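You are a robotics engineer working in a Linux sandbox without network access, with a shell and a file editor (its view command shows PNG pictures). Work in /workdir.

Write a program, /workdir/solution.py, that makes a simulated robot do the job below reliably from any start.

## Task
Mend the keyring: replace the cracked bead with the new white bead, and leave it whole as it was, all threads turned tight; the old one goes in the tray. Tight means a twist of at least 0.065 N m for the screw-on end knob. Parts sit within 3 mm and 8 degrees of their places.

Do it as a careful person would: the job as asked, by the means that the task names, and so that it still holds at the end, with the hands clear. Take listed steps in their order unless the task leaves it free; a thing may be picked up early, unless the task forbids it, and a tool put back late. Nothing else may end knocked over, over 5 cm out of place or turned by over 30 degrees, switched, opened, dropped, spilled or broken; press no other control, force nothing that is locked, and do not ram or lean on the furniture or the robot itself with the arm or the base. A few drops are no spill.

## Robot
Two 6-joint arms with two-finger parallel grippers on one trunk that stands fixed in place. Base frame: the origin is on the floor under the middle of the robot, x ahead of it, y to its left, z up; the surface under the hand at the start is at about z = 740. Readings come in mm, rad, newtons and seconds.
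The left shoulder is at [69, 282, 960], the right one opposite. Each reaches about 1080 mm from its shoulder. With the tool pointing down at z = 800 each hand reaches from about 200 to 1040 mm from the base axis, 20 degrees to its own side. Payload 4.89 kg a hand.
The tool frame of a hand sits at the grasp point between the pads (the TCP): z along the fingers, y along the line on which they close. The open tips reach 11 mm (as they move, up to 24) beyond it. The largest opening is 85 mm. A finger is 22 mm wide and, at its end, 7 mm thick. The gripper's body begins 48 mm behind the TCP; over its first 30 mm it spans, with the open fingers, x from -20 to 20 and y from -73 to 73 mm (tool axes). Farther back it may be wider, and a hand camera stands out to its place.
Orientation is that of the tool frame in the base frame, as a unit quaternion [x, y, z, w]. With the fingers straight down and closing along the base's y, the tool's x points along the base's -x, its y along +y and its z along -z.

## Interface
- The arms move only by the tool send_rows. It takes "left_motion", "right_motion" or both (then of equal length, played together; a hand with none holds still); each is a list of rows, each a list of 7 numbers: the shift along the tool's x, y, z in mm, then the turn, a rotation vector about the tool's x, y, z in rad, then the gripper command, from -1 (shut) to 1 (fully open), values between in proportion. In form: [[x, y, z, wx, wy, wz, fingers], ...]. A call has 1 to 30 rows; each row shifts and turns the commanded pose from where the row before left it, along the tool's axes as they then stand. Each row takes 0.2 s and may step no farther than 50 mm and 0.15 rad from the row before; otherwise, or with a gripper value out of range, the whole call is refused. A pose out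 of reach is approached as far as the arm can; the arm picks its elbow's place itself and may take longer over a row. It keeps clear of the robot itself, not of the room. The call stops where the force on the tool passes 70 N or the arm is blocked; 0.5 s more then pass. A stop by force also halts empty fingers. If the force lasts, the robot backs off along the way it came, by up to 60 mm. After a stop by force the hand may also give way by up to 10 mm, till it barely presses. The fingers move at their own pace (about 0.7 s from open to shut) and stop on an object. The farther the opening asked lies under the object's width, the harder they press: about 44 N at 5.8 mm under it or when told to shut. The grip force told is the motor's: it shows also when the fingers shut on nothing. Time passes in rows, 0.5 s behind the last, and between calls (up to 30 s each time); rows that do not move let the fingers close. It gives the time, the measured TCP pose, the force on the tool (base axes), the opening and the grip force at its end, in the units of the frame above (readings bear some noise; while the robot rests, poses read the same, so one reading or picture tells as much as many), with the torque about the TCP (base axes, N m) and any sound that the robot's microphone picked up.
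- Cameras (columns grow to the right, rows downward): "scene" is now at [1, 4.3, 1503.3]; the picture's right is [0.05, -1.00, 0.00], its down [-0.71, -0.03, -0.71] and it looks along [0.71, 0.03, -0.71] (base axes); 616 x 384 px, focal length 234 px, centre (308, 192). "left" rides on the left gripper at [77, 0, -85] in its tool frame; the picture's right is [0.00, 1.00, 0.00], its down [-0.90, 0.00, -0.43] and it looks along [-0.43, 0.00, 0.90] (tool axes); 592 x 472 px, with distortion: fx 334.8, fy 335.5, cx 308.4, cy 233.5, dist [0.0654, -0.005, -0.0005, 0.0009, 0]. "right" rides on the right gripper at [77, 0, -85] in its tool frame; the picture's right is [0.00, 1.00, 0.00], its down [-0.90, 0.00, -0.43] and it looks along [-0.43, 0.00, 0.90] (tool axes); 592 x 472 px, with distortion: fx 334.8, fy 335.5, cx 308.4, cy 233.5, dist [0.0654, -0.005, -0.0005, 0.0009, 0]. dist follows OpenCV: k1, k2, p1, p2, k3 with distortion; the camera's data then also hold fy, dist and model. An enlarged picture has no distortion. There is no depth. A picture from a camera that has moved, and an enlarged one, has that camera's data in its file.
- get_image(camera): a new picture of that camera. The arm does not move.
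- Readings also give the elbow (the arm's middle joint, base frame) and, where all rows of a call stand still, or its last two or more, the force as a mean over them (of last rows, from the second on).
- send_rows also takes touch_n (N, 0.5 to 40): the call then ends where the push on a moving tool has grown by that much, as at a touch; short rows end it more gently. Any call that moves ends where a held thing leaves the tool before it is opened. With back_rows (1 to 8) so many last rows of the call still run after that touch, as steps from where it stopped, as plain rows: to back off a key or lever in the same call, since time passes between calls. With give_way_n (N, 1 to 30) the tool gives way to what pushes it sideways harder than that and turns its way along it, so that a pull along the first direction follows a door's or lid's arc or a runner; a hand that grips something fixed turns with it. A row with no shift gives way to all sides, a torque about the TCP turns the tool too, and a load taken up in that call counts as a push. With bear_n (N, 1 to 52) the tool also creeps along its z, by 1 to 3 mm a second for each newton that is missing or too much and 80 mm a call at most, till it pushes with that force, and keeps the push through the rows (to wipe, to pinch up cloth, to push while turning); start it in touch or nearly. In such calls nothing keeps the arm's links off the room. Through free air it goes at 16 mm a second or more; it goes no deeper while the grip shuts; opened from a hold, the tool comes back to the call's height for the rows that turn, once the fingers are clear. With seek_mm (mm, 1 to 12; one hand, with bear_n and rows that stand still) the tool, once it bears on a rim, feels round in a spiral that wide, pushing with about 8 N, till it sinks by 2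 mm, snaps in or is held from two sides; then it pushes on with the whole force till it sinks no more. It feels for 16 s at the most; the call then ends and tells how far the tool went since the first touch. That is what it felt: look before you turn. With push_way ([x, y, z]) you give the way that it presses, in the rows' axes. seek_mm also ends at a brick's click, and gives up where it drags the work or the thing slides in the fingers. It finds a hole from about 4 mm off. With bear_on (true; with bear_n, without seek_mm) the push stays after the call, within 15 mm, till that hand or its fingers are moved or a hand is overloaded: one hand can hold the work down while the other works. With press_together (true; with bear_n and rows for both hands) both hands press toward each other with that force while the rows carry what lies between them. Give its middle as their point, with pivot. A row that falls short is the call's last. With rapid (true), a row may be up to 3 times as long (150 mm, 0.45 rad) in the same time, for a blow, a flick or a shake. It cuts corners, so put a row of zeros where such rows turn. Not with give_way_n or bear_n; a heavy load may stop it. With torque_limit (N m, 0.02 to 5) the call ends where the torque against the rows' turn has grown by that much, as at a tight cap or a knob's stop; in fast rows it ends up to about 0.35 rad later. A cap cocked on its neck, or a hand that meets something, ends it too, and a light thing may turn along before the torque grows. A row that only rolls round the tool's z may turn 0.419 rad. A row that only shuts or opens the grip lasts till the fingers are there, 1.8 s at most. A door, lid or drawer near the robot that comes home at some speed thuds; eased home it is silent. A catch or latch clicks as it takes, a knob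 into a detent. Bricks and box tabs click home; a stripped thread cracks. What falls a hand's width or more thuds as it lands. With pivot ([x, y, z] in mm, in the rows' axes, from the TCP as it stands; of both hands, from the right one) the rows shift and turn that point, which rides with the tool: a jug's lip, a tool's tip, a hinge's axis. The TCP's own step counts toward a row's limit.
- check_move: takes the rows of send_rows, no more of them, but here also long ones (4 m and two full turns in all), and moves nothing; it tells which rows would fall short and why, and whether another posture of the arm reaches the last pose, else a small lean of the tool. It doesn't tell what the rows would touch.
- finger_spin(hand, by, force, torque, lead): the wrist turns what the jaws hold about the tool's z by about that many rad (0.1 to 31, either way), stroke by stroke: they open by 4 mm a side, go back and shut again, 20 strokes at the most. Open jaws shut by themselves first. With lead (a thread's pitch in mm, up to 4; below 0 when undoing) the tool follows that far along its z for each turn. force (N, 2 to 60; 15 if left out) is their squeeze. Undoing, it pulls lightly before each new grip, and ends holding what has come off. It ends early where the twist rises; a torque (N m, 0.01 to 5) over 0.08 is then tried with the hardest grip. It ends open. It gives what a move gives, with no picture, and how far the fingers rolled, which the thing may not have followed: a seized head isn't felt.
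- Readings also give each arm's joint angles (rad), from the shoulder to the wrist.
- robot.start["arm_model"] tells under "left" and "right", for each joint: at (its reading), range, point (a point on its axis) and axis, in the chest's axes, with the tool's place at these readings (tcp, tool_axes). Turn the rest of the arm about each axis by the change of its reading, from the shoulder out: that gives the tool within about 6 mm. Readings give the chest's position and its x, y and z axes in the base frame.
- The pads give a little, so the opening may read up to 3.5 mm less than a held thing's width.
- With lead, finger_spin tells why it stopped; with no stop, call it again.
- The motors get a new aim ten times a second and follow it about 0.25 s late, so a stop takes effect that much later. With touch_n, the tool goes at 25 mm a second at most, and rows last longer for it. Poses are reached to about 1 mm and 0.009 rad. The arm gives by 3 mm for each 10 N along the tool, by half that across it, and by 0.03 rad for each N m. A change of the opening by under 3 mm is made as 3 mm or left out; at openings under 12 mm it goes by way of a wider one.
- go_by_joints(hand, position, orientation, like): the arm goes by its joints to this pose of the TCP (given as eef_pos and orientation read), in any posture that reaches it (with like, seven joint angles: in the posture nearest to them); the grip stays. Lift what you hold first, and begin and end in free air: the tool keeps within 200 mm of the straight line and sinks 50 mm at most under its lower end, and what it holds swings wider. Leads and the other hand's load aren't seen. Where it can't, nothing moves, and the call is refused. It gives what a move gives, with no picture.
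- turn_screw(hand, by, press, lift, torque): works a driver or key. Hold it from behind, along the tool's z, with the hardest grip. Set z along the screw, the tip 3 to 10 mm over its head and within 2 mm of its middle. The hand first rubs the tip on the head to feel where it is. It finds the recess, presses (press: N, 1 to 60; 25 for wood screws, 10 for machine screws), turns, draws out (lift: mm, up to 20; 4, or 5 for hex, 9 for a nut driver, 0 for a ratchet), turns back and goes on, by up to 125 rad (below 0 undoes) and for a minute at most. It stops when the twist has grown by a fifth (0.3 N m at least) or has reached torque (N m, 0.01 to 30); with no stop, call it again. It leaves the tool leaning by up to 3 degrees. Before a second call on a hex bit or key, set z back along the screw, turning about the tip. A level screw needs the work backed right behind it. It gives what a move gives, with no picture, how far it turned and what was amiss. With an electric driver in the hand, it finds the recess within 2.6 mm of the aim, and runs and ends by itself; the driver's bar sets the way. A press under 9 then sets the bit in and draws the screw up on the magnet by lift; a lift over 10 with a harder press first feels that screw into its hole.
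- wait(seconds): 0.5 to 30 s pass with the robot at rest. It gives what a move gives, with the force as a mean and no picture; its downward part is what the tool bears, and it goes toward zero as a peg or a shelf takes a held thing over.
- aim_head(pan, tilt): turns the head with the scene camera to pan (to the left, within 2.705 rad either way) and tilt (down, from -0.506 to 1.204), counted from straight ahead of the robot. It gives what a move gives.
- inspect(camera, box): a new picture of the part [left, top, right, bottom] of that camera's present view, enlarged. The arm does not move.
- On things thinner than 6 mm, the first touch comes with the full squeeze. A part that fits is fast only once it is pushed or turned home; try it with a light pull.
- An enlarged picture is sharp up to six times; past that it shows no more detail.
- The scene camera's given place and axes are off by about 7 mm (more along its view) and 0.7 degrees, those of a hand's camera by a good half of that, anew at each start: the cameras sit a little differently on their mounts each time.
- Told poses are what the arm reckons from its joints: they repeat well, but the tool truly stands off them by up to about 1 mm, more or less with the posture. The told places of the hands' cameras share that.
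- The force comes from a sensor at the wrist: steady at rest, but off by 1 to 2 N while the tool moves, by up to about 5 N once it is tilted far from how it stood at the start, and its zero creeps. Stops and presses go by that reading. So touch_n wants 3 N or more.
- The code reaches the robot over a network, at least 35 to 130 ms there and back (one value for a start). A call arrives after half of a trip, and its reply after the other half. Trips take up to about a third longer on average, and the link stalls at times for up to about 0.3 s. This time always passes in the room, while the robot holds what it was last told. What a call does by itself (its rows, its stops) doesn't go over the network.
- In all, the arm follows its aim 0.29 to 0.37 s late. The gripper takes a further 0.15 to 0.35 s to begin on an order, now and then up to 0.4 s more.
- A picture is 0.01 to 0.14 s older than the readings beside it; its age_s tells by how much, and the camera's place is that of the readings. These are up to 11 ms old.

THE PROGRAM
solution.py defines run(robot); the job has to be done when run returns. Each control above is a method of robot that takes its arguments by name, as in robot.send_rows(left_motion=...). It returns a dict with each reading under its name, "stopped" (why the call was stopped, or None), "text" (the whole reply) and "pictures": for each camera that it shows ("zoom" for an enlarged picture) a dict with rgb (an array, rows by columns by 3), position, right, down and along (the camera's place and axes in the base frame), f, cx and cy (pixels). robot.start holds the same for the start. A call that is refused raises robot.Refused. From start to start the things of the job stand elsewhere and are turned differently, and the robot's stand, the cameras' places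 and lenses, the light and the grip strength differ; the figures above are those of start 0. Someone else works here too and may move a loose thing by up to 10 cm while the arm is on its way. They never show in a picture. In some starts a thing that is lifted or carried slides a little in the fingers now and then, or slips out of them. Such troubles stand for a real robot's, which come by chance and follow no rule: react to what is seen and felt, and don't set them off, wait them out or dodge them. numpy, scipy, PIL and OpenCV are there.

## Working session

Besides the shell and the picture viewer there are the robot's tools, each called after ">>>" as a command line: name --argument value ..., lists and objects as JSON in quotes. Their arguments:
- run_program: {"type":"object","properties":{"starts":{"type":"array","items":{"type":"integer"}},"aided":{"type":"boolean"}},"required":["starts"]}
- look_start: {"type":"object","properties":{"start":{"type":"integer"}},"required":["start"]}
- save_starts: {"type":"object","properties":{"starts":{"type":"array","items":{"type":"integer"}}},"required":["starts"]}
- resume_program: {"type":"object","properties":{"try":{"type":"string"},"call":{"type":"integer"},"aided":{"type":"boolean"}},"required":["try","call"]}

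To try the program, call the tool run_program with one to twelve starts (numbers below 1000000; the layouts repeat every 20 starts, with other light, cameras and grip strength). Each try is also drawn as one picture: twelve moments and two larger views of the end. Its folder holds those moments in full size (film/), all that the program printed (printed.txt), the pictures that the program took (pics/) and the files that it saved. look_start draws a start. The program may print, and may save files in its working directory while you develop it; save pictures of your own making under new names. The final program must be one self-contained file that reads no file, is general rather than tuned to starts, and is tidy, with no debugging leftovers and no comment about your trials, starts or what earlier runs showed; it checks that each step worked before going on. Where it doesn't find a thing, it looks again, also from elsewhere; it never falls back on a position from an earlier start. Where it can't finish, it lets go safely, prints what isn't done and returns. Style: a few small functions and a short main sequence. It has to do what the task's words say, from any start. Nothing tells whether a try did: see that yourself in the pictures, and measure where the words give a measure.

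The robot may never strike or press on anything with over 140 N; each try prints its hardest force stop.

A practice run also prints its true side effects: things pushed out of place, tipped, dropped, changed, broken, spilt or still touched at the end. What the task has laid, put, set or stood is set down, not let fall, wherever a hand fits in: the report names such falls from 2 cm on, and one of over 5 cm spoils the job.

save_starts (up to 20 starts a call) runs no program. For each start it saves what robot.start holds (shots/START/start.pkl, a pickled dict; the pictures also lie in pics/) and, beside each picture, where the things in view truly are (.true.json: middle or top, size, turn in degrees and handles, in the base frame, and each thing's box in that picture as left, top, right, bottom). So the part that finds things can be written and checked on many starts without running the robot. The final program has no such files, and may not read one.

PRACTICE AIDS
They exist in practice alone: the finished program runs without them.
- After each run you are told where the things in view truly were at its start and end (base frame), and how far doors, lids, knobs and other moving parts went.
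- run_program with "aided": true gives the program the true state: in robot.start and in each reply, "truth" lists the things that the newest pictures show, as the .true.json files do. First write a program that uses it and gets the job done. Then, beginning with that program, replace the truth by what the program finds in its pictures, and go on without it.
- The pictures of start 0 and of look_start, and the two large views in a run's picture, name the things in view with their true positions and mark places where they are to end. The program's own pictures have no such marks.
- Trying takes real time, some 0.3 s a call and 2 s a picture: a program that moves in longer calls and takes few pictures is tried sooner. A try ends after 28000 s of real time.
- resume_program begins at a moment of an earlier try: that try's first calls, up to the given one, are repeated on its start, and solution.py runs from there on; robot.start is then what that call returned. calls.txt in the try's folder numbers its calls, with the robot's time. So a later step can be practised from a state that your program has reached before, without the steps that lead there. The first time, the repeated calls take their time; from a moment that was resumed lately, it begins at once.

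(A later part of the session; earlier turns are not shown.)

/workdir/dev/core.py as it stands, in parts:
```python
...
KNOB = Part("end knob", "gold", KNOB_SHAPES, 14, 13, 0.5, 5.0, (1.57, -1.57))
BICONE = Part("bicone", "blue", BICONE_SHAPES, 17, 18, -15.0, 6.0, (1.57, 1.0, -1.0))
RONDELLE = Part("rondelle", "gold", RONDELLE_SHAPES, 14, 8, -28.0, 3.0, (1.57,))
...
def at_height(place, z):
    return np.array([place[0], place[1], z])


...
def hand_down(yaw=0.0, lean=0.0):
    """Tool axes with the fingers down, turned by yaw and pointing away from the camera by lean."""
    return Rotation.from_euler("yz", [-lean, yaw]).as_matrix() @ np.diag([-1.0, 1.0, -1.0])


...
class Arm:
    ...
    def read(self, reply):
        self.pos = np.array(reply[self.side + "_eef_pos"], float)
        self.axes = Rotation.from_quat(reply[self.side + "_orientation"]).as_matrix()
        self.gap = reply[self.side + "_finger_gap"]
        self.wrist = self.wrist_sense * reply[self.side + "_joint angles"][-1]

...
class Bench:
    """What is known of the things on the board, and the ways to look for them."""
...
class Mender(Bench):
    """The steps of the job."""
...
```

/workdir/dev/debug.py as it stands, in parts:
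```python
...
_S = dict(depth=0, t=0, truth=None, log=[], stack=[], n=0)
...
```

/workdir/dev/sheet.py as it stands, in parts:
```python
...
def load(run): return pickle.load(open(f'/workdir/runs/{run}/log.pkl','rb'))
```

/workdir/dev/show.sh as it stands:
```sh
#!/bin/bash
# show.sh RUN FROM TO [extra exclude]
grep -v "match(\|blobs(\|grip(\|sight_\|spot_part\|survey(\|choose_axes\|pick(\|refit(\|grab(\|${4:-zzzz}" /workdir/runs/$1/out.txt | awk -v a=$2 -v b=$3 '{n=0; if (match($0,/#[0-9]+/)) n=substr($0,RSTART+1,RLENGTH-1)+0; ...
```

>>> run_program --starts '[304,305,307,308,312,313,314,315,316,317,318,319]' --aided true

```text
start 304: the program ran to its end; ended at 656 s after 419 calls; force stops 0; side effects: none; picture: runs/029_start304/film.png
truly, at the start (base frame, mm): white bead middle [703.0, -52.0, 756.0], turned -115.0 degrees; tray top [952.0, 47.0, 752.0], turned 0.0 degrees; keyring leaflet middle [750.0, 287.0, 873.0], turned -3.0 degrees; yellow bead middle [627.0, 47.0, 756.0], turned 0.0 degrees; green bead middle [652.0, -8.0, 756.0], turned 0.0 degrees; slotted keyring holder middle [802.0, 52.0, 764.0], turned 0.0 degrees; mending board middle [802.0, 12.0, 747.0], turned 0.0 degrees
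truly, at the end (base frame, mm): keyring bar middle [801.0, 52.0, 805.0], turned -2.0 degrees; large blue bicone middle [801.0, 52.0, 792.0], turned -2.0 degrees; white bead middle [801.0, 51.0, 817.0], turned -117.0 degrees; gold rondelle middle [800.0, 52.0, 830.0], turned -1.0 degrees; large blue bicone middle [800.0, 52.0, 843.0], turned 1.0 degrees; screw-on end knob middle [801.0, 52.0, 858.0], turned 87.0 degrees; cracked bead middle [951.0, 50.0, 760.0], turned 43.0 degrees; tray top [952.0, 47.0, 752.0], turned 0.0 degrees; green bead middle [652.0, -8.0, 756.0], turned 0.0 degrees; yellow bead middle [627.0, 47.0, 756.0], turned 0.0 degrees; slotted keyring holder middle [802.0, 52.0, 764.0], turned 0.0 degrees; mending board middle [802.0, 12.0, 747.0], turned 0.0 degrees; keyring leaflet middle [750.0, 287.0, 873.0], turned -3.0 degrees; tray middle [952.0, 47.0, 758.0], turned 0.0 degrees
The call 115 None ['heard: thud']
The slip bicone down 127
Trying again: inj.
The call 315 None ['heard: thud']
The slip end knob up 124
Trying again: inj.
The call 336 None ['heard: thud']
The slip end knob up 128
Trying again: inj.
The keyring is mended and the cracked bead is in the tray.

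start 305: the program ran to its end; ended at 670 s after 442 calls; force stops 0; side effects: none; picture: runs/029_start305/film.png
truly, at the start (base frame, mm): keyring bar middle [802.0, 52.0, 805.0], turned 0.0 degrees; large blue bicone middle [802.0, 52.0, 792.0], turned 0.0 degrees; gold rondelle middle [802.0, 52.0, 805.0], turned 0.0 degrees; white bead middle [598.0, 3.0, 756.0], turned -59.0 degrees; gold rondelle middle [802.0, 52.0, 830.0], turned 0.0 degrees; large blue bicone middle [802.0, 52.0, 843.0], turned 0.0 degrees; screw-on end knob middle [802.0, 52.0, 858.0], turned 0.0 degrees; cracked bead middle [802.0, 52.0, 817.0], turned 0.0 degrees; tray top [952.0, 47.0, 752.0], turned 0.0 degrees; keyring leaflet middle [729.0, 315.0, 873.0], turned -3.0 degrees; green bead middle [652.0, -8.0, 756.0], turned 0.0 degrees; yellow bead middle [627.0, 47.0, 756.0], turned 0.0 degrees; slotted keyring holder middle [802.0, 52.0, 764.0], turned 0.0 degrees; mending board middle [802.0, 12.0, 747.0], turned 0.0 degrees
truly, at the end (base frame, mm): keyring bar middle [801.0, 52.0, 805.0], turned -2.0 degrees; large blue bicone middle [801.0, 52.0, 792.0], turned -2.0 degrees; gold rondelle middle [801.0, 52.0, 805.0], turned -2.0 degrees; white bead middle [801.0, 52.0, 817.0], turned -74.0 degrees; gold rondelle middle [801.0, 53.0, 830.0], turned 18.0 degrees; large blue bicone middle [801.0, 53.0, 843.0], turned 18.0 degrees; screw-on end knob middle [801.0, 52.0, 858.0], turned 106.0 degrees; cracked bead middle [956.0, 47.0, 760.0], turned 42.0 degrees; tray top [952.0, 47.0, 752.0], turned 0.0 degrees; green bead middle [652.0, -8.0, 756.0], turned 0.0 degrees; yellow bead middle [627.0, 47.0, 756.0], turned 0.0 degrees; slotted keyring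 holder middle [802.0, 52.0, 764.0], turned 0.0 degrees; mending board middle [802.0, 12.0, 747.0], turned 0.0 degrees; tray middle [952.0, 47.0, 758.0], turned 0.0 degrees; keyring leaflet middle [729.0, 315.0, 873.0], turned -3.0 degrees
The slip rondelle down 22
Trying again: inj.
The slip rondelle down 64
Trying again: inj.
The slip white bead up 32
Trying again: inj.
Trying again: the rondelle has moved.
The keyring is mended and the cracked bead is in the tray.

start 307: the program ran to its end; ended at 821 s after 483 calls; force stops 0; side effects: none; picture: runs/029_start307/film.png
truly, at the start (base frame, mm): keyring bar middle [752.0, 2.0, 805.0], turned 0.0 degrees; large blue bicone middle [752.0, 2.0, 792.0], turned 0.0 degrees; gold rondelle middle [752.0, 2.0, 805.0], turned 0.0 degrees; white bead middle [594.0, -92.0, 756.0], turned -7.0 degrees; gold rondelle middle [752.0, 2.0, 830.0], turned 0.0 degrees; large blue bicone middle [752.0, 2.0, 843.0], turned 0.0 degrees; screw-on end knob middle [752.0, 2.0, 858.0], turned 0.0 degrees; cracked bead middle [752.0, 2.0, 817.0], turned 0.0 degrees; tray top [902.0, -3.0, 752.0], turned 0.0 degrees; keyring leaflet middle [660.0, 235.0, 873.0], turned 1.0 degrees; green bead middle [602.0, -58.0, 756.0], turned 0.0 degrees; mending board middle [752.0, -38.0, 747.0], turned 0.0 degrees; slotted keyring holder middle [752.0, 2.0, 764.0], turned 0.0 degrees; yellow bead middle [577.0, -3.0, 756.0], turned 0.0 degrees; tray middle [902.0, -3.0, 758.0], turned 0.0 degrees
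truly, at the end (base frame, mm): keyring bar middle [748.0, 2.0, 805.0], turned 0.0 degrees; large blue bicone middle [748.0, 2.0, 792.0], turned 0.0 degrees; gold rondelle middle [748.0, 2.0, 805.0], turned 0.0 degrees; white bead middle [748.0, 2.0, 817.0], turned -3.0 degrees; gold rondelle middle [747.0, 2.0, 830.0], turned 2.0 degrees; large blue bicone middle [748.0, 2.0, 843.0], turned 4.0 degrees; screw-on end knob middle [748.0, 2.0, 858.0], turned -20.0 degrees; cracked bead middle [896.0, -5.0, 760.0], turned 15.0 degrees; tray top [898.0, -4.0, 752.0], turned 0.0 degrees; green bead middle [598.0, -58.0, 756.0], turned 0.0 degrees; yellow bead middle [573.0, -3.0, 756.0], turned 0.0 degrees; slotted keyring holder middle [748.0, 1.0, 764.0], turned 0.0 degrees; mending board middle [748.0, -39.0, 747.0], turned 0.0 degrees; keyring leaflet middle [660.0, 235.0, 873.0], turned 1.0 degrees; tray middle [898.0, -4.0, 758.0], turned 0.0 degrees
The slip end knob down 106
Trying again: inj.
The call 155 None ['heard: thud']
The slip end knob down 98
Trying again: inj.
The call 213 None ['heard: thud']
The slip end knob down 107
Trying again: inj.
The keyring is mended and the cracked bead is in the tray.

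start 308: the program ran to its end; ended at 593 s after 363 calls; force stops 0; side effects: bc cracked was dropped, not set down; picture: runs/029_start308/film.png
truly, at the start (base frame, mm): keyring bar middle [752.0, 2.0, 805.0], turned 0.0 degrees; large blue bicone middle [752.0, 2.0, 792.0], turned 0.0 degrees; gold rondelle middle [752.0, 2.0, 805.0], turned 0.0 degrees; white bead middle [661.0, -93.0, 756.0], turned -138.0 degrees; gold rondelle middle [752.0, 2.0, 830.0], turned 0.0 degrees; large blue bicone middle [752.0, 2.0, 843.0], turned 0.0 degrees; screw-on end knob middle [752.0, 2.0, 858.0], turned 0.0 degrees; cracked bead middle [752.0, 2.0, 817.0], turned 0.0 degrees; tray top [902.0, -3.0, 752.0], turned 0.0 degrees; keyring leaflet middle [825.0, 234.0, 873.0], turned -2.0 degrees; green bead middle [602.0, -58.0, 756.0], turned 0.0 degrees; yellow bead middle [577.0, -3.0, 756.0], turned 0.0 degrees; slotted keyring holder middle [752.0, 2.0, 764.0], turned 0.0 degrees; mending board middle [752.0, -38.0, 747.0], turned 0.0 degrees
truly, at the end (base frame, mm): keyring bar middle [751.0, 2.0, 805.0], turned 1.0 degrees; large blue bicone middle [751.0, 2.0, 792.0], turned 1.0 degrees; gold rondelle middle [751.0, 2.0, 805.0], turned 0.0 degrees; white bead middle [750.0, 2.0, 817.0], turned -140.0 degrees; gold rondelle middle [750.0, 2.0, 830.0], turned 1.0 degrees; large blue bicone middle [750.0, 2.0, 843.0], turned -9.0 degrees; screw-on end knob middle [751.0, 2.0, 858.0], turned 103.0 degrees; cracked bead middle [926.0, 16.0, 760.0], turned -169.0 degrees; tray top [902.0, -3.0, 752.0], turned 0.0 degrees; green bead middle [602.0, -58.0, 756.0], turned 0.0 degrees; yellow bead middle [577.0, -3.0, 756.0], turned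 0.0 degrees; slotted keyring holder middle [752.0, 2.0, 764.0], turned 0.0 degrees; mending board middle [752.0, -38.0, 747.0], turned 0.0 degrees; tray middle [902.0, -3.0, 758.0], turned 0.0 degrees; keyring leaflet middle [825.0, 234.0, 873.0], turned -2.0 degrees
The call 170 None ['heard: thud']
The slip cracked bead down 106
Trying again: inj.
The call 251 None ['heard: thud']
The slip bicone up 112
Trying again: inj.
The keyring is mended and the cracked bead is in the tray.

start 312: the program ran to its end; ended at 689 s after 449 calls; force stops 0; side effects: none; picture: runs/029_start312/film.png
truly, at the start (base frame, mm): keyring bar middle [752.0, 2.0, 805.0], turned 0.0 degrees; large blue bicone middle [752.0, 2.0, 792.0], turned 0.0 degrees; gold rondelle middle [752.0, 2.0, 805.0], turned 0.0 degrees; white bead middle [555.0, -40.0, 756.0], turned 86.0 degrees; cracked bead middle [752.0, 2.0, 817.0], turned 0.0 degrees; tray top [902.0, -3.0, 752.0], turned 0.0 degrees; keyring leaflet middle [824.0, 248.0, 873.0], turned 8.0 degrees; green bead middle [602.0, -58.0, 756.0], turned 0.0 degrees; slotted keyring holder middle [752.0, 2.0, 764.0], turned 0.0 degrees; yellow bead middle [577.0, -3.0, 756.0], turned 0.0 degrees; mending board middle [752.0, -38.0, 747.0], turned 0.0 degrees
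truly, at the end (base frame, mm): keyring bar middle [752.0, 2.0, 805.0], turned -1.0 degrees; large blue bicone middle [752.0, 2.0, 792.0], turned -1.0 degrees; gold rondelle middle [752.0, 2.0, 805.0], turned -1.0 degrees; white bead middle [752.0, 2.0, 817.0], turned 82.0 degrees; gold rondelle middle [752.0, 3.0, 830.0], turned 0.0 degrees; large blue bicone middle [752.0, 2.0, 843.0], turned -116.0 degrees; screw-on end knob middle [752.0, 2.0, 858.0], turned 94.0 degrees; cracked bead middle [901.0, -4.0, 760.0], turned 15.0 degrees; tray top [902.0, -3.0, 752.0], turned 0.0 degrees; green bead middle [602.0, -58.0, 756.0], turned 0.0 degrees; yellow bead middle [577.0, -3.0, 756.0], turned 0.0 degrees; slotted keyring holder middle [752.0, 2.0, 764.0], turned 0.0 degrees; mending board middle [752.0, -38.0, 747.0], turned 0.0 degrees; tray middle [902.0, -3.0, 758.0], turned 0.0 degrees; keyring leaflet middle [824.0, 248.0, 873.0], turned 8.0 degrees
The call 97 None ['heard: thud']
The slip end knob down 94
Trying again: inj.
The call 123 None ['heard: thud']
The slip end knob down 89
Trying again: inj.
The call 168 None ['heard: thud']
The slip bicone down 111
Trying again: inj.
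The keyring is mended and the cracked bead is in the tray.

start 313: the program ran to its end; ended at 797 s after 487 calls; force stops 0; side effects: none; picture: runs/029_start313/film.png
truly, at the start (base frame, mm): keyring bar middle [752.0, 2.0, 805.0], turned 0.0 degrees; large blue bicone middle [752.0, 2.0, 792.0], turned 0.0 degrees; gold rondelle middle [752.0, 2.0, 805.0], turned 0.0 degrees; white bead middle [644.0, -22.0, 756.0], turned -143.0 degrees; gold rondelle middle [752.0, 2.0, 830.0], turned 0.0 degrees; large blue bicone middle [752.0, 2.0, 843.0], turned 0.0 degrees; screw-on end knob middle [752.0, 2.0, 858.0], turned 0.0 degrees; cracked bead middle [752.0, 2.0, 817.0], turned 0.0 degrees; tray top [902.0, -3.0, 752.0], turned 0.0 degrees; keyring leaflet middle [795.0, 235.0, 873.0], turned 1.0 degrees; green bead middle [602.0, -58.0, 756.0], turned 0.0 degrees; yellow bead middle [577.0, -3.0, 756.0], turned 0.0 degrees; slotted keyring holder middle [752.0, 2.0, 764.0], turned 0.0 degrees
truly, at the end (base frame, mm): keyring bar middle [751.0, 2.0, 805.0], turned 1.0 degrees; large blue bicone middle [751.0, 2.0, 792.0], turned 2.0 degrees; gold rondelle middle [751.0, 2.0, 805.0], turned 2.0 degrees; white bead middle [751.0, 2.0, 817.0], turned -144.0 degrees; gold rondelle middle [751.0, 1.0, 830.0], turned -2.0 degrees; large blue bicone middle [751.0, 1.0, 843.0], turned 159.0 degrees; screw-on end knob middle [751.0, 2.0, 858.0], turned 108.0 degrees; cracked bead middle [900.0, -4.0, 760.0], turned 16.0 degrees; tray top [902.0, -3.0, 752.0], turned 0.0 degrees; green bead middle [602.0, -58.0, 756.0], turned 0.0 degrees; yellow bead middle [577.0, -3.0, 756.0], turned 0.0 degrees; slotted keyring holder middle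 [752.0, 2.0, 764.0], turned 0.0 degrees; mending board middle [752.0, -38.0, 747.0], turned 0.0 degrees; tray middle [902.0, -3.0, 758.0], turned 0.0 degrees; keyring leaflet middle [795.0, 235.0, 873.0], turned 1.0 degrees
The slip bicone down 48
Trying again: inj.
The call 146 None ['heard: thud']
The slip bicone down 110
Trying again: inj.
The call 178 None ['heard: thud']
The slip bicone down 81
Trying again: inj.
The keyring is mended and the cracked bead is in the tray.

start 314: the program ran to its end; ended at 617 s after 394 calls; force stops 0; side effects: none; picture: runs/029_start314/film.png
truly, at the start (base frame, mm): keyring bar middle [802.0, 52.0, 805.0], turned 0.0 degrees; large blue bicone middle [802.0, 52.0, 792.0], turned 0.0 degrees; gold rondelle middle [802.0, 52.0, 805.0], turned 0.0 degrees; white bead middle [706.0, -21.0, 756.0], turned 123.0 degrees; gold rondelle middle [802.0, 52.0, 830.0], turned 0.0 degrees; large blue bicone middle [802.0, 52.0, 843.0], turned 0.0 degrees; screw-on end knob middle [802.0, 52.0, 858.0], turned 0.0 degrees; cracked bead middle [802.0, 52.0, 817.0], turned 0.0 degrees; tray top [952.0, 47.0, 752.0], turned 0.0 degrees; keyring leaflet middle [759.0, 306.0, 873.0], turned -4.0 degrees; green bead middle [652.0, -8.0, 756.0], turned 0.0 degrees; yellow bead middle [627.0, 47.0, 756.0], turned 0.0 degrees
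truly, at the end (base frame, mm): keyring bar middle [803.0, 52.0, 805.0], turned 0.0 degrees; large blue bicone middle [803.0, 52.0, 792.0], turned 0.0 degrees; gold rondelle middle [803.0, 52.0, 805.0], turned 0.0 degrees; white bead middle [803.0, 52.0, 817.0], turned 118.0 degrees; gold rondelle middle [803.0, 52.0, 830.0], turned 1.0 degrees; large blue bicone middle [803.0, 52.0, 843.0], turned 4.0 degrees; screw-on end knob middle [803.0, 52.0, 858.0], turned 98.0 degrees; cracked bead middle [954.0, 50.0, 760.0], turned 37.0 degrees; tray top [952.0, 47.0, 752.0], turned 0.0 degrees; green bead middle [652.0, -8.0, 756.0], turned 0.0 degrees; yellow bead middle [627.0, 47.0, 756.0], turned 0.0 degrees; slotted keyring holder middle [802.0, 52.0, 764.0], turned 0.0 degrees; mending board middle [802.0, 12.0, 747.0], turned 0.0 degrees; keyring leaflet middle [759.0, 306.0, 873.0], turned -4.0 degrees; tray middle [952.0, 47.0, 758.0], turned 0.0 degrees
The slip bicone up 63
Trying again: inj.
The call 311 None ['heard: thud']
The slip end knob up 129
Trying again: inj.
The keyring is mended and the cracked bead is in the tray.

start 315: the program ran to its end; ended at 684 s after 420 calls; force stops 0; side effects: none; picture: runs/029_start315/film.png
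truly, at the start (base frame, mm): keyring bar middle [752.0, 2.0, 805.0], turned 0.0 degrees; large blue bicone middle [752.0, 2.0, 792.0], turned 0.0 degrees; gold rondelle middle [752.0, 2.0, 805.0], turned 0.0 degrees; white bead middle [627.0, -3.0, 756.0], turned 0.0 degrees; gold rondelle middle [752.0, 2.0, 830.0], turned 0.0 degrees; large blue bicone middle [752.0, 2.0, 843.0], turned 0.0 degrees; screw-on end knob middle [752.0, 2.0, 858.0], turned 0.0 degrees; cracked bead middle [752.0, 2.0, 817.0], turned 0.0 degrees; tray top [902.0, -3.0, 752.0], turned 0.0 degrees; keyring leaflet middle [735.0, 266.0, 873.0], turned -3.0 degrees; slotted keyring holder middle [752.0, 2.0, 764.0], turned 0.0 degrees; yellow bead middle [577.0, -3.0, 756.0], turned 0.0 degrees; green bead middle [602.0, -58.0, 756.0], turned 0.0 degrees; mending board middle [752.0, -38.0, 747.0], turned 0.0 degrees; tray middle [902.0, -3.0, 758.0], turned 0.0 degrees
truly, at the end (base frame, mm): keyring bar middle [751.0, 2.0, 805.0], turned -1.0 degrees; large blue bicone middle [751.0, 2.0, 792.0], turned -2.0 degrees; gold rondelle middle [751.0, 2.0, 805.0], turned -2.0 degrees; white bead middle [750.0, 2.0, 817.0], turned -3.0 degrees; gold rondelle middle [750.0, 2.0, 830.0], turned -1.0 degrees; large blue bicone middle [750.0, 2.0, 843.0], turned -2.0 degrees; screw-on end knob middle [751.0, 2.0, 858.0], turned 97.0 degrees; cracked bead middle [900.0, -3.0, 760.0], turned 39.0 degrees; tray top [902.0, -3.0, 752.0], turned 0.0 degrees; green bead middle [602.0, -58.0, 756.0], turned 0.0 degrees; yellow bead middle [577.0, -3.0, 756.0], turned 0.0 degrees; slotted keyring holder middle [752.0, 2.0, 764.0], turned 0.0 degrees; mending board middle [752.0, -38.0, 747.0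], turned 0.0 degrees; tray middle [902.0, -3.0, 758.0], turned 0.0 degrees; keyring leaflet middle [735.0, 266.0, 873.0], turned -3.0 degrees
The slip end knob down 22
Trying again: inj.
The call 125 None ['heard: thud']
The slip end knob down 84
Trying again: inj.
The slip end knob down 27
Trying again: inj.
The keyring is mended and the cracked bead is in the tray.

start 316: the program ran to its end; ended at 839 s after 504 calls; force stops 0; side effects: none; picture: runs/029_start316/film.png
truly, at the start (base frame, mm): keyring bar middle [752.0, 2.0, 805.0], turned 0.0 degrees; large blue bicone middle [752.0, 2.0, 792.0], turned 0.0 degrees; gold rondelle middle [752.0, 2.0, 805.0], turned 0.0 degrees; white bead middle [610.0, -93.0, 756.0], turned 5.0 degrees; gold rondelle middle [752.0, 2.0, 830.0], turned 0.0 degrees; large blue bicone middle [752.0, 2.0, 843.0], turned 0.0 degrees; screw-on end knob middle [752.0, 2.0, 858.0], turned 0.0 degrees; cracked bead middle [752.0, 2.0, 817.0], turned 0.0 degrees; tray top [902.0, -3.0, 752.0], turned 0.0 degrees; green bead middle [602.0, -58.0, 756.0], turned 0.0 degrees; yellow bead middle [577.0, -3.0, 756.0], turned 0.0 degrees; mending board middle [752.0, -38.0, 747.0], turned 0.0 degrees; slotted keyring holder middle [752.0, 2.0, 764.0], turned 0.0 degrees; keyring leaflet middle [754.0, 249.0, 873.0], turned -1.0 degrees
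truly, at the end (base frame, mm): keyring bar middle [751.0, 2.0, 805.0], turned -1.0 degrees; large blue bicone middle [751.0, 2.0, 792.0], turned -1.0 degrees; gold rondelle middle [751.0, 2.0, 805.0], turned -1.0 degrees; white bead middle [751.0, 3.0, 817.0], turned 2.0 degrees; gold rondelle middle [750.0, 2.0, 830.0], turned -1.0 degrees; large blue bicone middle [751.0, 2.0, 843.0], turned -31.0 degrees; screw-on end knob middle [751.0, 2.0, 858.0], turned 85.0 degrees; cracked bead middle [900.0, -4.0, 760.0], turned 17.0 degrees; tray top [902.0, -3.0, 752.0], turned 0.0 degrees; green bead middle [602.0, -58.0, 756.0], turned 0.0 degrees; yellow bead middle [577.0, -3.0, 756.0], turned 0.0 degrees; slotted keyring holder middle [752.0, 2.0, 764.0], turned 0.0 degrees; mending board middle [752.0, -38.0, 747.0], turned 0.0 degrees; keyring leaflet middle [754.0, 249.0, 873.0], turned -1.0 degrees; tray middle [902.0, -3.0, 758.0], turned 0.0 degrees
The slip end knob down 74
Trying again: inj.
The slip bicone down 46
Trying again: inj.
The call 168 None ['heard: thud']
The slip bicone down 116
Trying again: inj.
The keyring is mended and the cracked bead is in the tray.

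start 317: the program ran to its end; ended at 368 s after 241 calls; force stops 0; side effects: bc gold2 on the floor; picture: runs/029_start317/film.png
truly, at the start (base frame, mm): keyring bar middle [752.0, 2.0, 805.0], turned 0.0 degrees; large blue bicone middle [752.0, 2.0, 792.0], turned 0.0 degrees; gold rondelle middle [752.0, 2.0, 805.0], turned 0.0 degrees; white bead middle [658.0, -51.0, 756.0], turned -106.0 degrees; gold rondelle middle [752.0, 2.0, 830.0], turned 0.0 degrees; large blue bicone middle [752.0, 2.0, 843.0], turned 0.0 degrees; screw-on end knob middle [752.0, 2.0, 858.0], turned 0.0 degrees; cracked bead middle [752.0, 2.0, 817.0], turned 0.0 degrees; tray top [902.0, -3.0, 752.0], turned 0.0 degrees; keyring leaflet middle [742.0, 269.0, 873.0], turned -5.0 degrees; green bead middle [602.0, -58.0, 756.0], turned 0.0 degrees; yellow bead middle [577.0, -3.0, 756.0], turned 0.0 degrees; mending board middle [752.0, -38.0, 747.0], turned 0.0 degrees
truly, at the end (base frame, mm): keyring bar middle [752.0, 2.0, 805.0], turned 2.0 degrees; large blue bicone middle [752.0, 2.0, 792.0], turned 2.0 degrees; gold rondelle middle [752.0, 2.0, 805.0], turned 2.0 degrees; white bead middle [658.0, -51.0, 756.0], turned -106.0 degrees; gold rondelle middle [1222.0, -260.0, 4.0], turned 114.0 degrees; large blue bicone middle [680.0, -3.0, 757.0], turned 2.0 degrees; screw-on end knob middle [725.0, -94.0, 755.0], turned -137.0 degrees; cracked bead middle [752.0, 2.0, 817.0], turned 2.0 degrees; tray top [902.0, -3.0, 752.0], turned 0.0 degrees; green bead middle [602.0, -58.0, 756.0], turned 0.0 degrees; yellow bead middle [577.0, -3.0, 756.0], turned 0.0 degrees; slotted keyring holder middle [752.0, 2.0, 764.0], turned 0.0 degrees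; mending board middle [752.0, -38.0, 747.0], turned 0.0 degrees; tray middle [902.0, -3.0, 758.0], turned 0.0 degrees; keyring leaflet middle [742.0, 269.0, 873.0], turned -5.0 degrees
The slip rondelle down 39
Trying again: inj.
The call 163 None ['heard: thud']
The slip rondelle down 121
Trying again: inj.
The call 191 None ['heard: thud, thud, thud']
The slip rondelle down 120
Trying again: inj.
Trying again: the rondelle is not in sight.
The job stops, as the rondelle is not in sight. Not done: take off the rondelle, put the cracked bead in the tray, put on the whit

start 318: the program ran to its end; ended at 758 s after 483 calls; force stops 0; side effects: none; picture: runs/029_start318/film.png
truly, at the start (base frame, mm): keyring bar middle [752.0, 2.0, 805.0], turned 0.0 degrees; large blue bicone middle [752.0, 2.0, 792.0], turned 0.0 degrees; gold rondelle middle [752.0, 2.0, 805.0], turned 0.0 degrees; white bead middle [640.0, -68.0, 756.0], turned -85.0 degrees; gold rondelle middle [752.0, 2.0, 830.0], turned 0.0 degrees; large blue bicone middle [752.0, 2.0, 843.0], turned 0.0 degrees; screw-on end knob middle [752.0, 2.0, 858.0], turned 0.0 degrees; cracked bead middle [752.0, 2.0, 817.0], turned 0.0 degrees; tray top [902.0, -3.0, 752.0], turned 0.0 degrees; keyring leaflet middle [659.0, 248.0, 873.0], turned -8.0 degrees; green bead middle [602.0, -58.0, 756.0], turned 0.0 degrees; yellow bead middle [577.0, -3.0, 756.0], turned 0.0 degrees; slotted keyring holder middle [752.0, 2.0, 764.0], turned 0.0 degrees; mending board middle [752.0, -38.0, 747.0], turned 0.0 degrees
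truly, at the end (base frame, mm): keyring bar middle [752.0, 2.0, 805.0], turned -1.0 degrees; large blue bicone middle [752.0, 2.0, 792.0], turned -2.0 degrees; gold rondelle middle [752.0, 2.0, 805.0], turned -2.0 degrees; white bead middle [752.0, 2.0, 817.0], turned -89.0 degrees; gold rondelle middle [752.0, 2.0, 830.0], turned -2.0 degrees; large blue bicone middle [752.0, 2.0, 843.0], turned -166.0 degrees; screw-on end knob middle [752.0, 2.0, 858.0], turned 105.0 degrees; cracked bead middle [899.0, -4.0, 760.0], turned 14.0 degrees; tray top [902.0, -3.0, 752.0], turned 0.0 degrees; green bead middle [602.0, -58.0, 756.0], turned 0.0 degrees; yellow bead middle [577.0, -3.0, 756.0], turned 0.0 degrees; slotted keyring holder middle [752.0, 2.0, 764.0], turned 0.0 degrees; mending board middle [752.0, -38.0, 747.0], turned 0.0 degrees; keyring leaflet middle [659.0, 248.0, 873.0], turned -8.0 degrees; tray middle [902.0, -3.0, 758.0], turned 0.0 degrees
The slip bicone down 55
Trying again: inj.
The call 147 None ['heard: thud']
The slip bicone down 128
Trying again: inj.
The call 231 None ['heard: thud']
The slip bicone down 120
Trying again: inj.
The keyring is mended and the cracked bead is in the tray.

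start 319: the program ran to its end; ended at 586 s after 368 calls; force stops 0; side effects: none; picture: runs/029_start319/film.png
truly, at the start (base frame, mm): keyring bar middle [752.0, 2.0, 805.0], turned 0.0 degrees; large blue bicone middle [752.0, 2.0, 792.0], turned 0.0 degrees; gold rondelle middle [752.0, 2.0, 805.0], turned 0.0 degrees; white bead middle [627.0, -3.0, 756.0], turned 0.0 degrees; gold rondelle middle [752.0, 2.0, 830.0], turned 0.0 degrees; large blue bicone middle [752.0, 2.0, 843.0], turned 0.0 degrees; screw-on end knob middle [752.0, 2.0, 858.0], turned 0.0 degrees; cracked bead middle [752.0, 2.0, 817.0], turned 0.0 degrees; tray top [902.0, -3.0, 752.0], turned 0.0 degrees; green bead middle [602.0, -58.0, 756.0], turned 0.0 degrees; yellow bead middle [577.0, -3.0, 756.0], turned 0.0 degrees; mending board middle [752.0, -38.0, 747.0], turned 0.0 degrees; keyring leaflet middle [824.0, 246.0, 873.0], turned -6.0 degrees; slotted keyring holder middle [752.0, 2.0, 764.0], turned 0.0 degrees
truly, at the end (base frame, mm): keyring bar middle [752.0, 2.0, 805.0], turned 1.0 degrees; large blue bicone middle [752.0, 2.0, 792.0], turned 1.0 degrees; gold rondelle middle [752.0, 3.0, 805.0], turned 0.0 degrees; white bead middle [751.0, 2.0, 817.0], turned -1.0 degrees; gold rondelle middle [751.0, 2.0, 830.0], turned 22.0 degrees; large blue bicone middle [751.0, 2.0, 843.0], turned 2.0 degrees; screw-on end knob middle [752.0, 2.0, 858.0], turned 100.0 degrees; cracked bead middle [899.0, -3.0, 760.0], turned 39.0 degrees; tray top [902.0, -3.0, 752.0], turned 0.0 degrees; green bead middle [602.0, -58.0, 756.0], turned 0.0 degrees; yellow bead middle [577.0, -3.0, 756.0], turned 0.0 degrees; slotted keyring holder middle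 [752.0, 2.0, 764.0], turned 0.0 degrees; mending board middle [752.0, -38.0, 747.0], turned 0.0 degrees; tray middle [902.0, -3.0, 758.0], turned 0.0 degrees; keyring leaflet middle [824.0, 246.0, 873.0], turned -6.0 degrees
The call 135 None ['heard: thud']
The slip rondelle down 100
Trying again: inj.
The keyring is mended and the cracked bead is in the tray.
```

```bash
cd /workdir; python - <<'E'
import pickle
log=pickle.load(open('/workdir/runs/029_start307/log.pkl','rb')); last=None
for e in log:
    for x in e['truth']:
        if 'board' in x['name']:
            if x['centre']!=last: print(prev if last else '', '->', e['n'],e['tag'],x['centre'])
            last=x['centre']; prev=(e['n'],e['tag'])
E
dev/show.sh 029_start307 96 260 "other_places\|patches\|identify\|free_spot\|lower(\|take(" | grep "examine\|close_on\|feel_down\|slip" | cut -c1-160
```

```text
 -> 10 find_keyring/find_holder [752.0, -38.0, 747.0]
(112, 'remove:end knob/take:end knob/pick:end knob/examine:end knob') -> 123 remove:end knob/take:end knob/pick:end knob/stand_up:end knob/set_aside:end knob/free_spot:end knob [748.0, -39.0, 747.0]
 examine(end knob) -> (1.57,-2.75) t=192.1 #112 pos [663.9 -80.2 802.2] gap 30.0 TRUE [664.0, -80.0, 755.0] yaw 109.0 tilt 90
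 feel_down(764.10) -> True t=207.2 #117 pos [663.6 -77.5 771.1] F [0.0, -0.1, 0.9]
 close_on(end knob,[663.88 -80.16 753.9 ],<-1.50,0.00>) -> None t=211.6 #120 pos [667.1 -77.6 775. ] gap 13.2 TRUE [667.0, -79.0, 759.0] yaw 96.0 tilt 88
 feel_down(768.96) -> True t=228.4 #127 pos [679. -51. 771.8] F [0.2, -0.1, 1.0]
 examine(end knob) -> (1.57,-1.83) t=244.0 #140 pos [680.8 -51.5 802.1] gap 29.7 TRUE [681.0, -51.0, 755.0] yaw 166.0 tilt 90
 feel_down(764.10) -> True t=257.8 #145 pos [678.5 -50.3 771.2] F [0.7, -0.5, 0.5]
 close_on(end knob,[681.1 -51.46 753.9 ],<-0.30,0.00>) -> None t=262.0 #148 pos [678.5 -51.6 774.1] gap 13.2 TRUE [680.0, -52.0, 755.0] yaw 163.0 tilt 92
The slip end knob down 98
 examine(end knob) -> (1.57,-2.88) t=289.5 #170 pos [621.5 -26.9 802.2] gap 29.7 TRUE [621.0, -27.0, 755.0] yaw -72.0 tilt 90
 feel_down(764.10) -> True t=306.1 #175 pos [620.9 -23.7 770.9] F [0.5, 0.2, 0.7]
 close_on(end knob,[621.28 -26.66 753.9 ],<-1.50,0.00>) -> None t=311.1 #178 pos [620.8 -24.8 774. ] gap 13.2 TRUE [621.0, -24.0, 756.0] yaw -85.0 tilt 89
 feel_down(768.00) -> True t=328.4 #185 pos [678.4 -53.4 772.6] F [0.0, -0.2, 0.5]
 examine(end knob) -> (1.57,-1.70) t=343.9 #198 pos [678.8 -53.6 802.7] gap 29.7 TRUE [678.0, -53.0, 755.0] yaw -8.0 tilt 90
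 feel_down(764.10) -> True t=358.8 #203 pos [677.2 -50.9 770.9] F [0.4, 0.0, 0.7]
 close_on(end knob,[677.89 -53.55 753.9 ],<-1.20,0.00>) -> None t=363.2 #206 pos [677.1 -51.5 774.4] gap 16.0 TRUE [678.0, -53.0, 755.0] yaw 2.0 tilt 88
The slip end knob down 107
 examine(end knob) -> (0,0) t=389.9 #228 pos [698.2 -61.6 802.8] gap 30.5 TRUE [698.0, -61.0, 755.0] yaw 99.0 tilt 0
 feel_down(764.10) -> True t=395.2 #230 pos [698.4 -62.1 771. ] F [-0.3, -0.1, 1.2]
 close_on(end knob,[698.07 -62.05 753.9 ],<-1.20,0.00>) -> None t=399.7 #233 pos [698.5 -62.4 771.9] gap 13.7 TRUE [698.0, -62.0, 755.0] yaw 98.0 tilt 0
 feel_down(765.90) -> True t=416.9 #240 pos [ 721.8 -100.6 771.7] F [0.0, 0.0, 1.8]
 feel_down(860.10) -> False t=431.6 #250 pos [748.1 1.5 859.7] F [0.5, 0.1, 0.0]
 close_on(bicone,[747.87 1.41 842.4 ],<-0.00,0.00>) -> None t=435.1 #252 pos [748.1 1.6 859.7] gap 17.9 TRUE [748.0, 1.0, 843.0] yaw 2.0 tilt 0
 feel_down(767.70) -> True t=449.3 #259 pos [681.7 -53.2 774. ] F [0.6, 0.1, 1.0]
```

```bash
cd /workdir; cat > dev/inject3.py <<'E'


# ---------------- fault injection (dev only): park parts right beside the board's pins ----------------
def _rng(m):
    if 'rng' not in _S: _S['rng'] = np.random.default_rng(int(abs(m.arms[0].home.sum() * 10 + m.arms[0].camera.f * 10)))
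    return _S['rng']
_aside, _spot = Mender.set_aside, Bench.free_spot
def _park(m, part, choices=()):
    if part.name in _S.setdefault('parked', []) or part not in (KNOB, BICONE, RONDELLE): return _aside(m, part, choices)
    _S['parked'].append(part.name); rng = _rng(m)
    r, a = rng.uniform(part.width / 2 + 4, 22), rng.uniform(-0.7, 0.7)
    pin = at_height(m.tip, m.board_z) + [{'end knob': 0, 'bicone': -75, 'rondelle': 75}[part.name], -84, 0]
    m.free_spot = lambda *_: pin + r * np.array([np.sin(a), -np.cos(a), 0])
    print('The park', part.name, round(r), round(a, 1))
    try: _aside(m, part, [hand_down(a - np.sign(a) * np.pi / 2)])
    finally: del m.free_spot
Mender.set_aside = _park
E
sed -i 's/or part not in (KNOB, BICONE, RONDELLE)/or "bead" in part.name/' dev/inject3.py
cat dev/core.py dev/debug.py dev/inject3.py > solution.py; python -c "import ast;ast.parse(open('solution.py').read())"
```

```text
(no output)
```

>>> run_program --starts '[400,401,402,408,409,410]' --aided true

```text
start 400: the program ran to its end; ended at 263 s after 146 calls; force stops 0; side effects: bc cracked is still touched; picture: runs/030_start400/film.png
truly, at the start (base frame, mm): keyring bar middle [752.0, 2.0, 805.0], turned 0.0 degrees; large blue bicone middle [752.0, 2.0, 792.0], turned 0.0 degrees; white bead middle [647.0, -73.0, 756.0], turned -19.0 degrees; tray top [902.0, -3.0, 752.0], turned 0.0 degrees; keyring leaflet middle [698.0, 271.0, 873.0], turned 1.0 degrees; green bead middle [602.0, -58.0, 756.0], turned 0.0 degrees; yellow bead middle [577.0, -3.0, 756.0], turned 0.0 degrees; mending board middle [752.0, -38.0, 747.0], turned 0.0 degrees; slotted keyring holder middle [752.0, 2.0, 764.0], turned 0.0 degrees
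truly, at the end (base frame, mm): keyring bar middle [752.0, 2.0, 805.0], turned 2.0 degrees; large blue bicone middle [752.0, 2.0, 792.0], turned 2.0 degrees; gold rondelle middle [752.0, 2.0, 805.0], turned 2.0 degrees; white bead middle [647.0, -73.0, 756.0], turned -19.0 degrees; gold rondelle middle [834.0, -90.0, 752.0], turned -50.0 degrees; large blue bicone middle [677.0, -100.0, 757.0], turned 90.0 degrees; screw-on end knob middle [742.0, -96.0, 755.0], turned -86.0 degrees; cracked bead middle [752.0, 3.0, 888.0], turned 2.0 degrees; tray top [902.0, -3.0, 752.0], turned 0.0 degrees; slotted keyring holder middle [752.0, 2.0, 764.0], turned 0.0 degrees; mending board middle [752.0, -38.0, 747.0], turned 0.0 degrees; tray middle [902.0, -3.0, 758.0], turned 0.0 degrees; green bead middle [602.0, -58.0, 756.0], turned 0.0 degrees; yellow bead middle [577.0, -3.0, 756.0], turned 0.0 degrees; keyring leaflet middle [698.0, 271.0, 873.0], turned 1.0 degrees
The park end knob 17 -0.6
The park bicone 19 -0.0
The park rondelle 12 0.7
Traceback (most recent call last):
TypeError: 'NoneType' object is not subscriptable

start 401: the program ran to its end; ended at 269 s after 146 calls; force stops 0; side effects: bc cracked is still touched; picture: runs/030_start401/film.png
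truly, at the start (base frame, mm): keyring bar middle [802.0, 52.0, 805.0], turned 0.0 degrees; large blue bicone middle [802.0, 52.0, 792.0], turned 0.0 degrees; gold rondelle middle [802.0, 52.0, 805.0], turned 0.0 degrees; white bead middle [710.0, 4.0, 756.0], turned 135.0 degrees; gold rondelle middle [802.0, 52.0, 830.0], turned 0.0 degrees; large blue bicone middle [802.0, 52.0, 843.0], turned 0.0 degrees; screw-on end knob middle [802.0, 52.0, 858.0], turned 0.0 degrees; cracked bead middle [802.0, 52.0, 817.0], turned 0.0 degrees; tray top [952.0, 47.0, 752.0], turned 0.0 degrees; green bead middle [652.0, -8.0, 756.0], turned 0.0 degrees; yellow bead middle [627.0, 47.0, 756.0], turned 0.0 degrees; mending board middle [802.0, 12.0, 747.0], turned 0.0 degrees; slotted keyring holder middle [802.0, 52.0, 764.0], turned 0.0 degrees; keyring leaflet middle [827.0, 298.0, 873.0], turned 4.0 degrees
truly, at the end (base frame, mm): keyring bar middle [801.0, 52.0, 805.0], turned 2.0 degrees; large blue bicone middle [801.0, 52.0, 792.0], turned 2.0 degrees; gold rondelle middle [801.0, 52.0, 805.0], turned 2.0 degrees; white bead middle [710.0, 4.0, 756.0], turned 135.0 degrees; gold rondelle middle [870.0, -45.0, 752.0], turned 69.0 degrees; large blue bicone middle [726.0, -47.0, 757.0], turned 88.0 degrees; screw-on end knob middle [810.0, -47.0, 755.0], turned 161.0 degrees; cracked bead middle [801.0, 52.0, 889.0], turned 2.0 degrees; tray top [952.0, 47.0, 752.0], turned 0.0 degrees; slotted keyring holder middle [802.0, 52.0, 764.0], turned 0.0 degrees; mending board middle [802.0, 12.0, 747.0], turned 0.0 degrees; tray middle [952.0, 47.0, 758.0], turned 0.0 degrees; green bead middle [652.0, -8.0, 756.0], turned 0.0 degrees; yellow bead middle [627.0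, 47.0, 756.0], turned 0.0 degrees; keyring leaflet middle [827.0, 298.0, 873.0], turned 4.0 degrees
The park end knob 18 0.5
The park bicone 15 -0.1
The park rondelle 14 -0.4
Traceback (most recent call last):
TypeError: 'NoneType' object is not subscriptable

start 402: the program ran to its end; ended at 257 s after 145 calls; force stops 0; side effects: bc cracked is still touched; picture: runs/030_start402/film.png
truly, at the start (base frame, mm): keyring bar middle [752.0, 2.0, 805.0], turned 0.0 degrees; large blue bicone middle [752.0, 2.0, 792.0], turned 0.0 degrees; gold rondelle middle [752.0, 2.0, 805.0], turned 0.0 degrees; white bead middle [561.0, -51.0, 756.0], turned -37.0 degrees; gold rondelle middle [752.0, 2.0, 830.0], turned 0.0 degrees; large blue bicone middle [752.0, 2.0, 843.0], turned 0.0 degrees; screw-on end knob middle [752.0, 2.0, 858.0], turned 0.0 degrees; cracked bead middle [752.0, 2.0, 817.0], turned 0.0 degrees; tray top [902.0, -3.0, 752.0], turned 0.0 degrees; keyring leaflet middle [796.0, 269.0, 873.0], turned 7.0 degrees; slotted keyring holder middle [752.0, 2.0, 764.0], turned 0.0 degrees; yellow bead middle [577.0, -3.0, 756.0], turned 0.0 degrees; green bead middle [602.0, -58.0, 756.0], turned 0.0 degrees; mending board middle [752.0, -38.0, 747.0], turned 0.0 degrees; tray middle [902.0, -3.0, 758.0], turned 0.0 degrees
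truly, at the end (base frame, mm): keyring bar middle [752.0, 2.0, 805.0], turned 2.0 degrees; large blue bicone middle [752.0, 2.0, 792.0], turned 2.0 degrees; gold rondelle middle [752.0, 2.0, 805.0], turned 2.0 degrees; white bead middle [561.0, -51.0, 756.0], turned -37.0 degrees; gold rondelle middle [833.0, -97.0, 752.0], turned -67.0 degrees; large blue bicone middle [673.0, -100.0, 757.0], turned 79.0 degrees; screw-on end knob middle [741.0, -100.0, 755.0], turned -79.0 degrees; cracked bead middle [752.0, 3.0, 888.0], turned 2.0 degrees; tray top [902.0, -3.0, 752.0], turned 0.0 degrees; slotted keyring holder middle [752.0, 2.0, 764.0], turned 0.0 degrees; mending board middle [752.0, -38.0, 747.0], turned 0.0 degrees; tray middle [902.0, -3.0, 758.0], turned 0.0 degrees; green bead middle [602.0, -58.0, 756.0], turned 0.0 degrees; yellow bead middle [577.0, -3.0, 756.0], turned 0.0 degrees; keyring leaflet middle [796.0, 269.0, 873.0], turned 7.0 degrees
The park end knob 21 -0.5
The park bicone 18 -0.2
The park rondelle 17 0.4
Traceback (most recent call last):
TypeError: 'NoneType' object is not subscriptable

start 408: the program ran to its end; ended at 611 s after 347 calls; force stops 0; side effects: none; picture: runs/030_start408/film.png
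truly, at the start (base frame, mm): keyring bar middle [752.0, 2.0, 805.0], turned 0.0 degrees; large blue bicone middle [752.0, 2.0, 792.0], turned 0.0 degrees; gold rondelle middle [752.0, 2.0, 805.0], turned 0.0 degrees; white bead middle [661.0, -93.0, 756.0], turned -138.0 degrees; gold rondelle middle [752.0, 2.0, 830.0], turned 0.0 degrees; large blue bicone middle [752.0, 2.0, 843.0], turned 0.0 degrees; screw-on end knob middle [752.0, 2.0, 858.0], turned 0.0 degrees; cracked bead middle [752.0, 2.0, 817.0], turned 0.0 degrees; tray top [902.0, -3.0, 752.0], turned 0.0 degrees; green bead middle [602.0, -58.0, 756.0], turned 0.0 degrees; yellow bead middle [577.0, -3.0, 756.0], turned 0.0 degrees; keyring leaflet middle [825.0, 234.0, 873.0], turned -2.0 degrees; mending board middle [752.0, -38.0, 747.0], turned 0.0 degrees
truly, at the end (base frame, mm): keyring bar middle [751.0, 1.0, 805.0], turned 1.0 degrees; large blue bicone middle [751.0, 0.0, 792.0], turned 0.0 degrees; gold rondelle middle [751.0, 0.0, 805.0], turned 0.0 degrees; white bead middle [750.0, 1.0, 817.0], turned -141.0 degrees; gold rondelle middle [750.0, 0.0, 830.0], turned 70.0 degrees; large blue bicone middle [750.0, 1.0, 843.0], turned 1.0 degrees; screw-on end knob middle [751.0, 1.0, 858.0], turned 20.0 degrees; cracked bead middle [899.0, -6.0, 760.0], turned 27.0 degrees; tray top [902.0, -5.0, 752.0], turned 0.0 degrees; green bead middle [601.0, -59.0, 756.0], turned 0.0 degrees; yellow bead middle [577.0, -4.0, 756.0], turned 0.0 degrees; slotted keyring holder middle [752.0, 0.0, 764.0], turned 0.0 degrees; mending board middle [752.0, -40.0, 747.0], turned 0.0 degrees; tray middle [902.0, -5.0, 758.0], turned 0.0 degrees; keyring leaflet middle [825.0, 234.0, 873.0],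 turned -2.0 degrees
The park end knob 16 0.2
The park bicone 17 -0.0
Trying again: something lies under the bicone.
The park rondelle 14 -0.6
The keyring is mended and the cracked bead is in the tray.

start 409: the program ran to its end; ended at 258 s after 147 calls; force stops 0; side effects: bc cracked is still touched; picture: runs/030_start409/film.png
truly, at the start (base frame, mm): keyring bar middle [752.0, 2.0, 805.0], turned 0.0 degrees; large blue bicone middle [752.0, 2.0, 792.0], turned 0.0 degrees; gold rondelle middle [752.0, 2.0, 805.0], turned 0.0 degrees; white bead middle [559.0, -71.0, 756.0], turned 79.0 degrees; gold rondelle middle [752.0, 2.0, 830.0], turned 0.0 degrees; large blue bicone middle [752.0, 2.0, 843.0], turned 0.0 degrees; screw-on end knob middle [752.0, 2.0, 858.0], turned 0.0 degrees; cracked bead middle [752.0, 2.0, 817.0], turned 0.0 degrees; tray top [902.0, -3.0, 752.0], turned 0.0 degrees; keyring leaflet middle [663.0, 249.0, 873.0], turned 6.0 degrees; green bead middle [602.0, -58.0, 756.0], turned 0.0 degrees; yellow bead middle [577.0, -3.0, 756.0], turned 0.0 degrees; mending board middle [752.0, -38.0, 747.0], turned 0.0 degrees; slotted keyring holder middle [752.0, 2.0, 764.0], turned 0.0 degrees
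truly, at the end (base frame, mm): keyring bar middle [751.0, 2.0, 805.0], turned 1.0 degrees; large blue bicone middle [751.0, 2.0, 792.0], turned 2.0 degrees; gold rondelle middle [751.0, 2.0, 805.0], turned 2.0 degrees; white bead middle [559.0, -71.0, 756.0], turned 79.0 degrees; gold rondelle middle [827.0, -94.0, 752.0], turned -78.0 degrees; large blue bicone middle [676.0, -97.0, 757.0], turned -84.0 degrees; screw-on end knob middle [751.0, -102.0, 755.0], turned -49.0 degrees; cracked bead middle [751.0, 2.0, 889.0], turned 2.0 degrees; tray top [902.0, -3.0, 752.0], turned 0.0 degrees; slotted keyring holder middle [752.0, 2.0, 764.0], turned 0.0 degrees; mending board middle [752.0, -38.0, 747.0], turned 0.0 degrees; tray middle [902.0, -3.0, 758.0], turned 0.0 degrees; green bead middle [602.0, -58.0, 756.0], turned 0.0 degrees; yellow bead middle [577.0, -3.0, 756.0], turned 0.0 degrees; keyring leaflet middle [663.0, 249.0, 873.0], turned 6.0 degrees
The park end knob 20 -0.0
The park bicone 13 0.1
The park rondelle 13 0.2
Traceback (most recent call last):
TypeError: 'NoneType' object is not subscriptable

start 410: the program ran to its end; ended at 276 s after 146 calls; force stops 0; side effects: bc cracked is still touched; picture: runs/030_start410/film.png
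truly, at the start (base frame, mm): keyring bar middle [802.0, 52.0, 805.0], turned 0.0 degrees; large blue bicone middle [802.0, 52.0, 792.0], turned 0.0 degrees; gold rondelle middle [802.0, 52.0, 805.0], turned 0.0 degrees; white bead middle [697.0, 10.0, 756.0], turned -175.0 degrees; gold rondelle middle [802.0, 52.0, 830.0], turned 0.0 degrees; large blue bicone middle [802.0, 52.0, 843.0], turned 0.0 degrees; screw-on end knob middle [802.0, 52.0, 858.0], turned 0.0 degrees; cracked bead middle [802.0, 52.0, 817.0], turned 0.0 degrees; tray top [952.0, 47.0, 752.0], turned 0.0 degrees; keyring leaflet middle [727.0, 312.0, 873.0], turned -5.0 degrees; green bead middle [652.0, -8.0, 756.0], turned 0.0 degrees; yellow bead middle [627.0, 47.0, 756.0], turned 0.0 degrees
truly, at the end (base frame, mm): keyring bar middle [803.0, 52.0, 805.0], turned 2.0 degrees; large blue bicone middle [803.0, 52.0, 792.0], turned 2.0 degrees; gold rondelle middle [803.0, 52.0, 805.0], turned 2.0 degrees; white bead middle [697.0, 10.0, 756.0], turned -175.0 degrees; gold rondelle middle [865.0, -48.0, 752.0], turned 54.0 degrees; large blue bicone middle [722.0, -49.0, 757.0], turned 71.0 degrees; screw-on end knob middle [812.0, -50.0, 755.0], turned 158.0 degrees; cracked bead middle [803.0, 52.0, 888.0], turned 2.0 degrees; tray top [952.0, 47.0, 752.0], turned 0.0 degrees; slotted keyring holder middle [802.0, 52.0, 764.0], turned 0.0 degrees; mending board middle [802.0, 12.0, 747.0], turned 0.0 degrees; tray middle [952.0, 47.0, 758.0], turned 0.0 degrees; green bead middle [652.0, -8.0, 756.0], turned 0.0 degrees; yellow bead middle [627.0, 47.0, 756.0], turned 0.0 degrees; keyring leaflet middle [727.0, 312.0, 873.0], turned -5.0 degrees
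The park end knob 20 0.5
The park bicone 18 -0.4
The park rondelle 20 -0.7
Traceback (most recent call last):
TypeError: 'NoneType' object is not subscriptable
```

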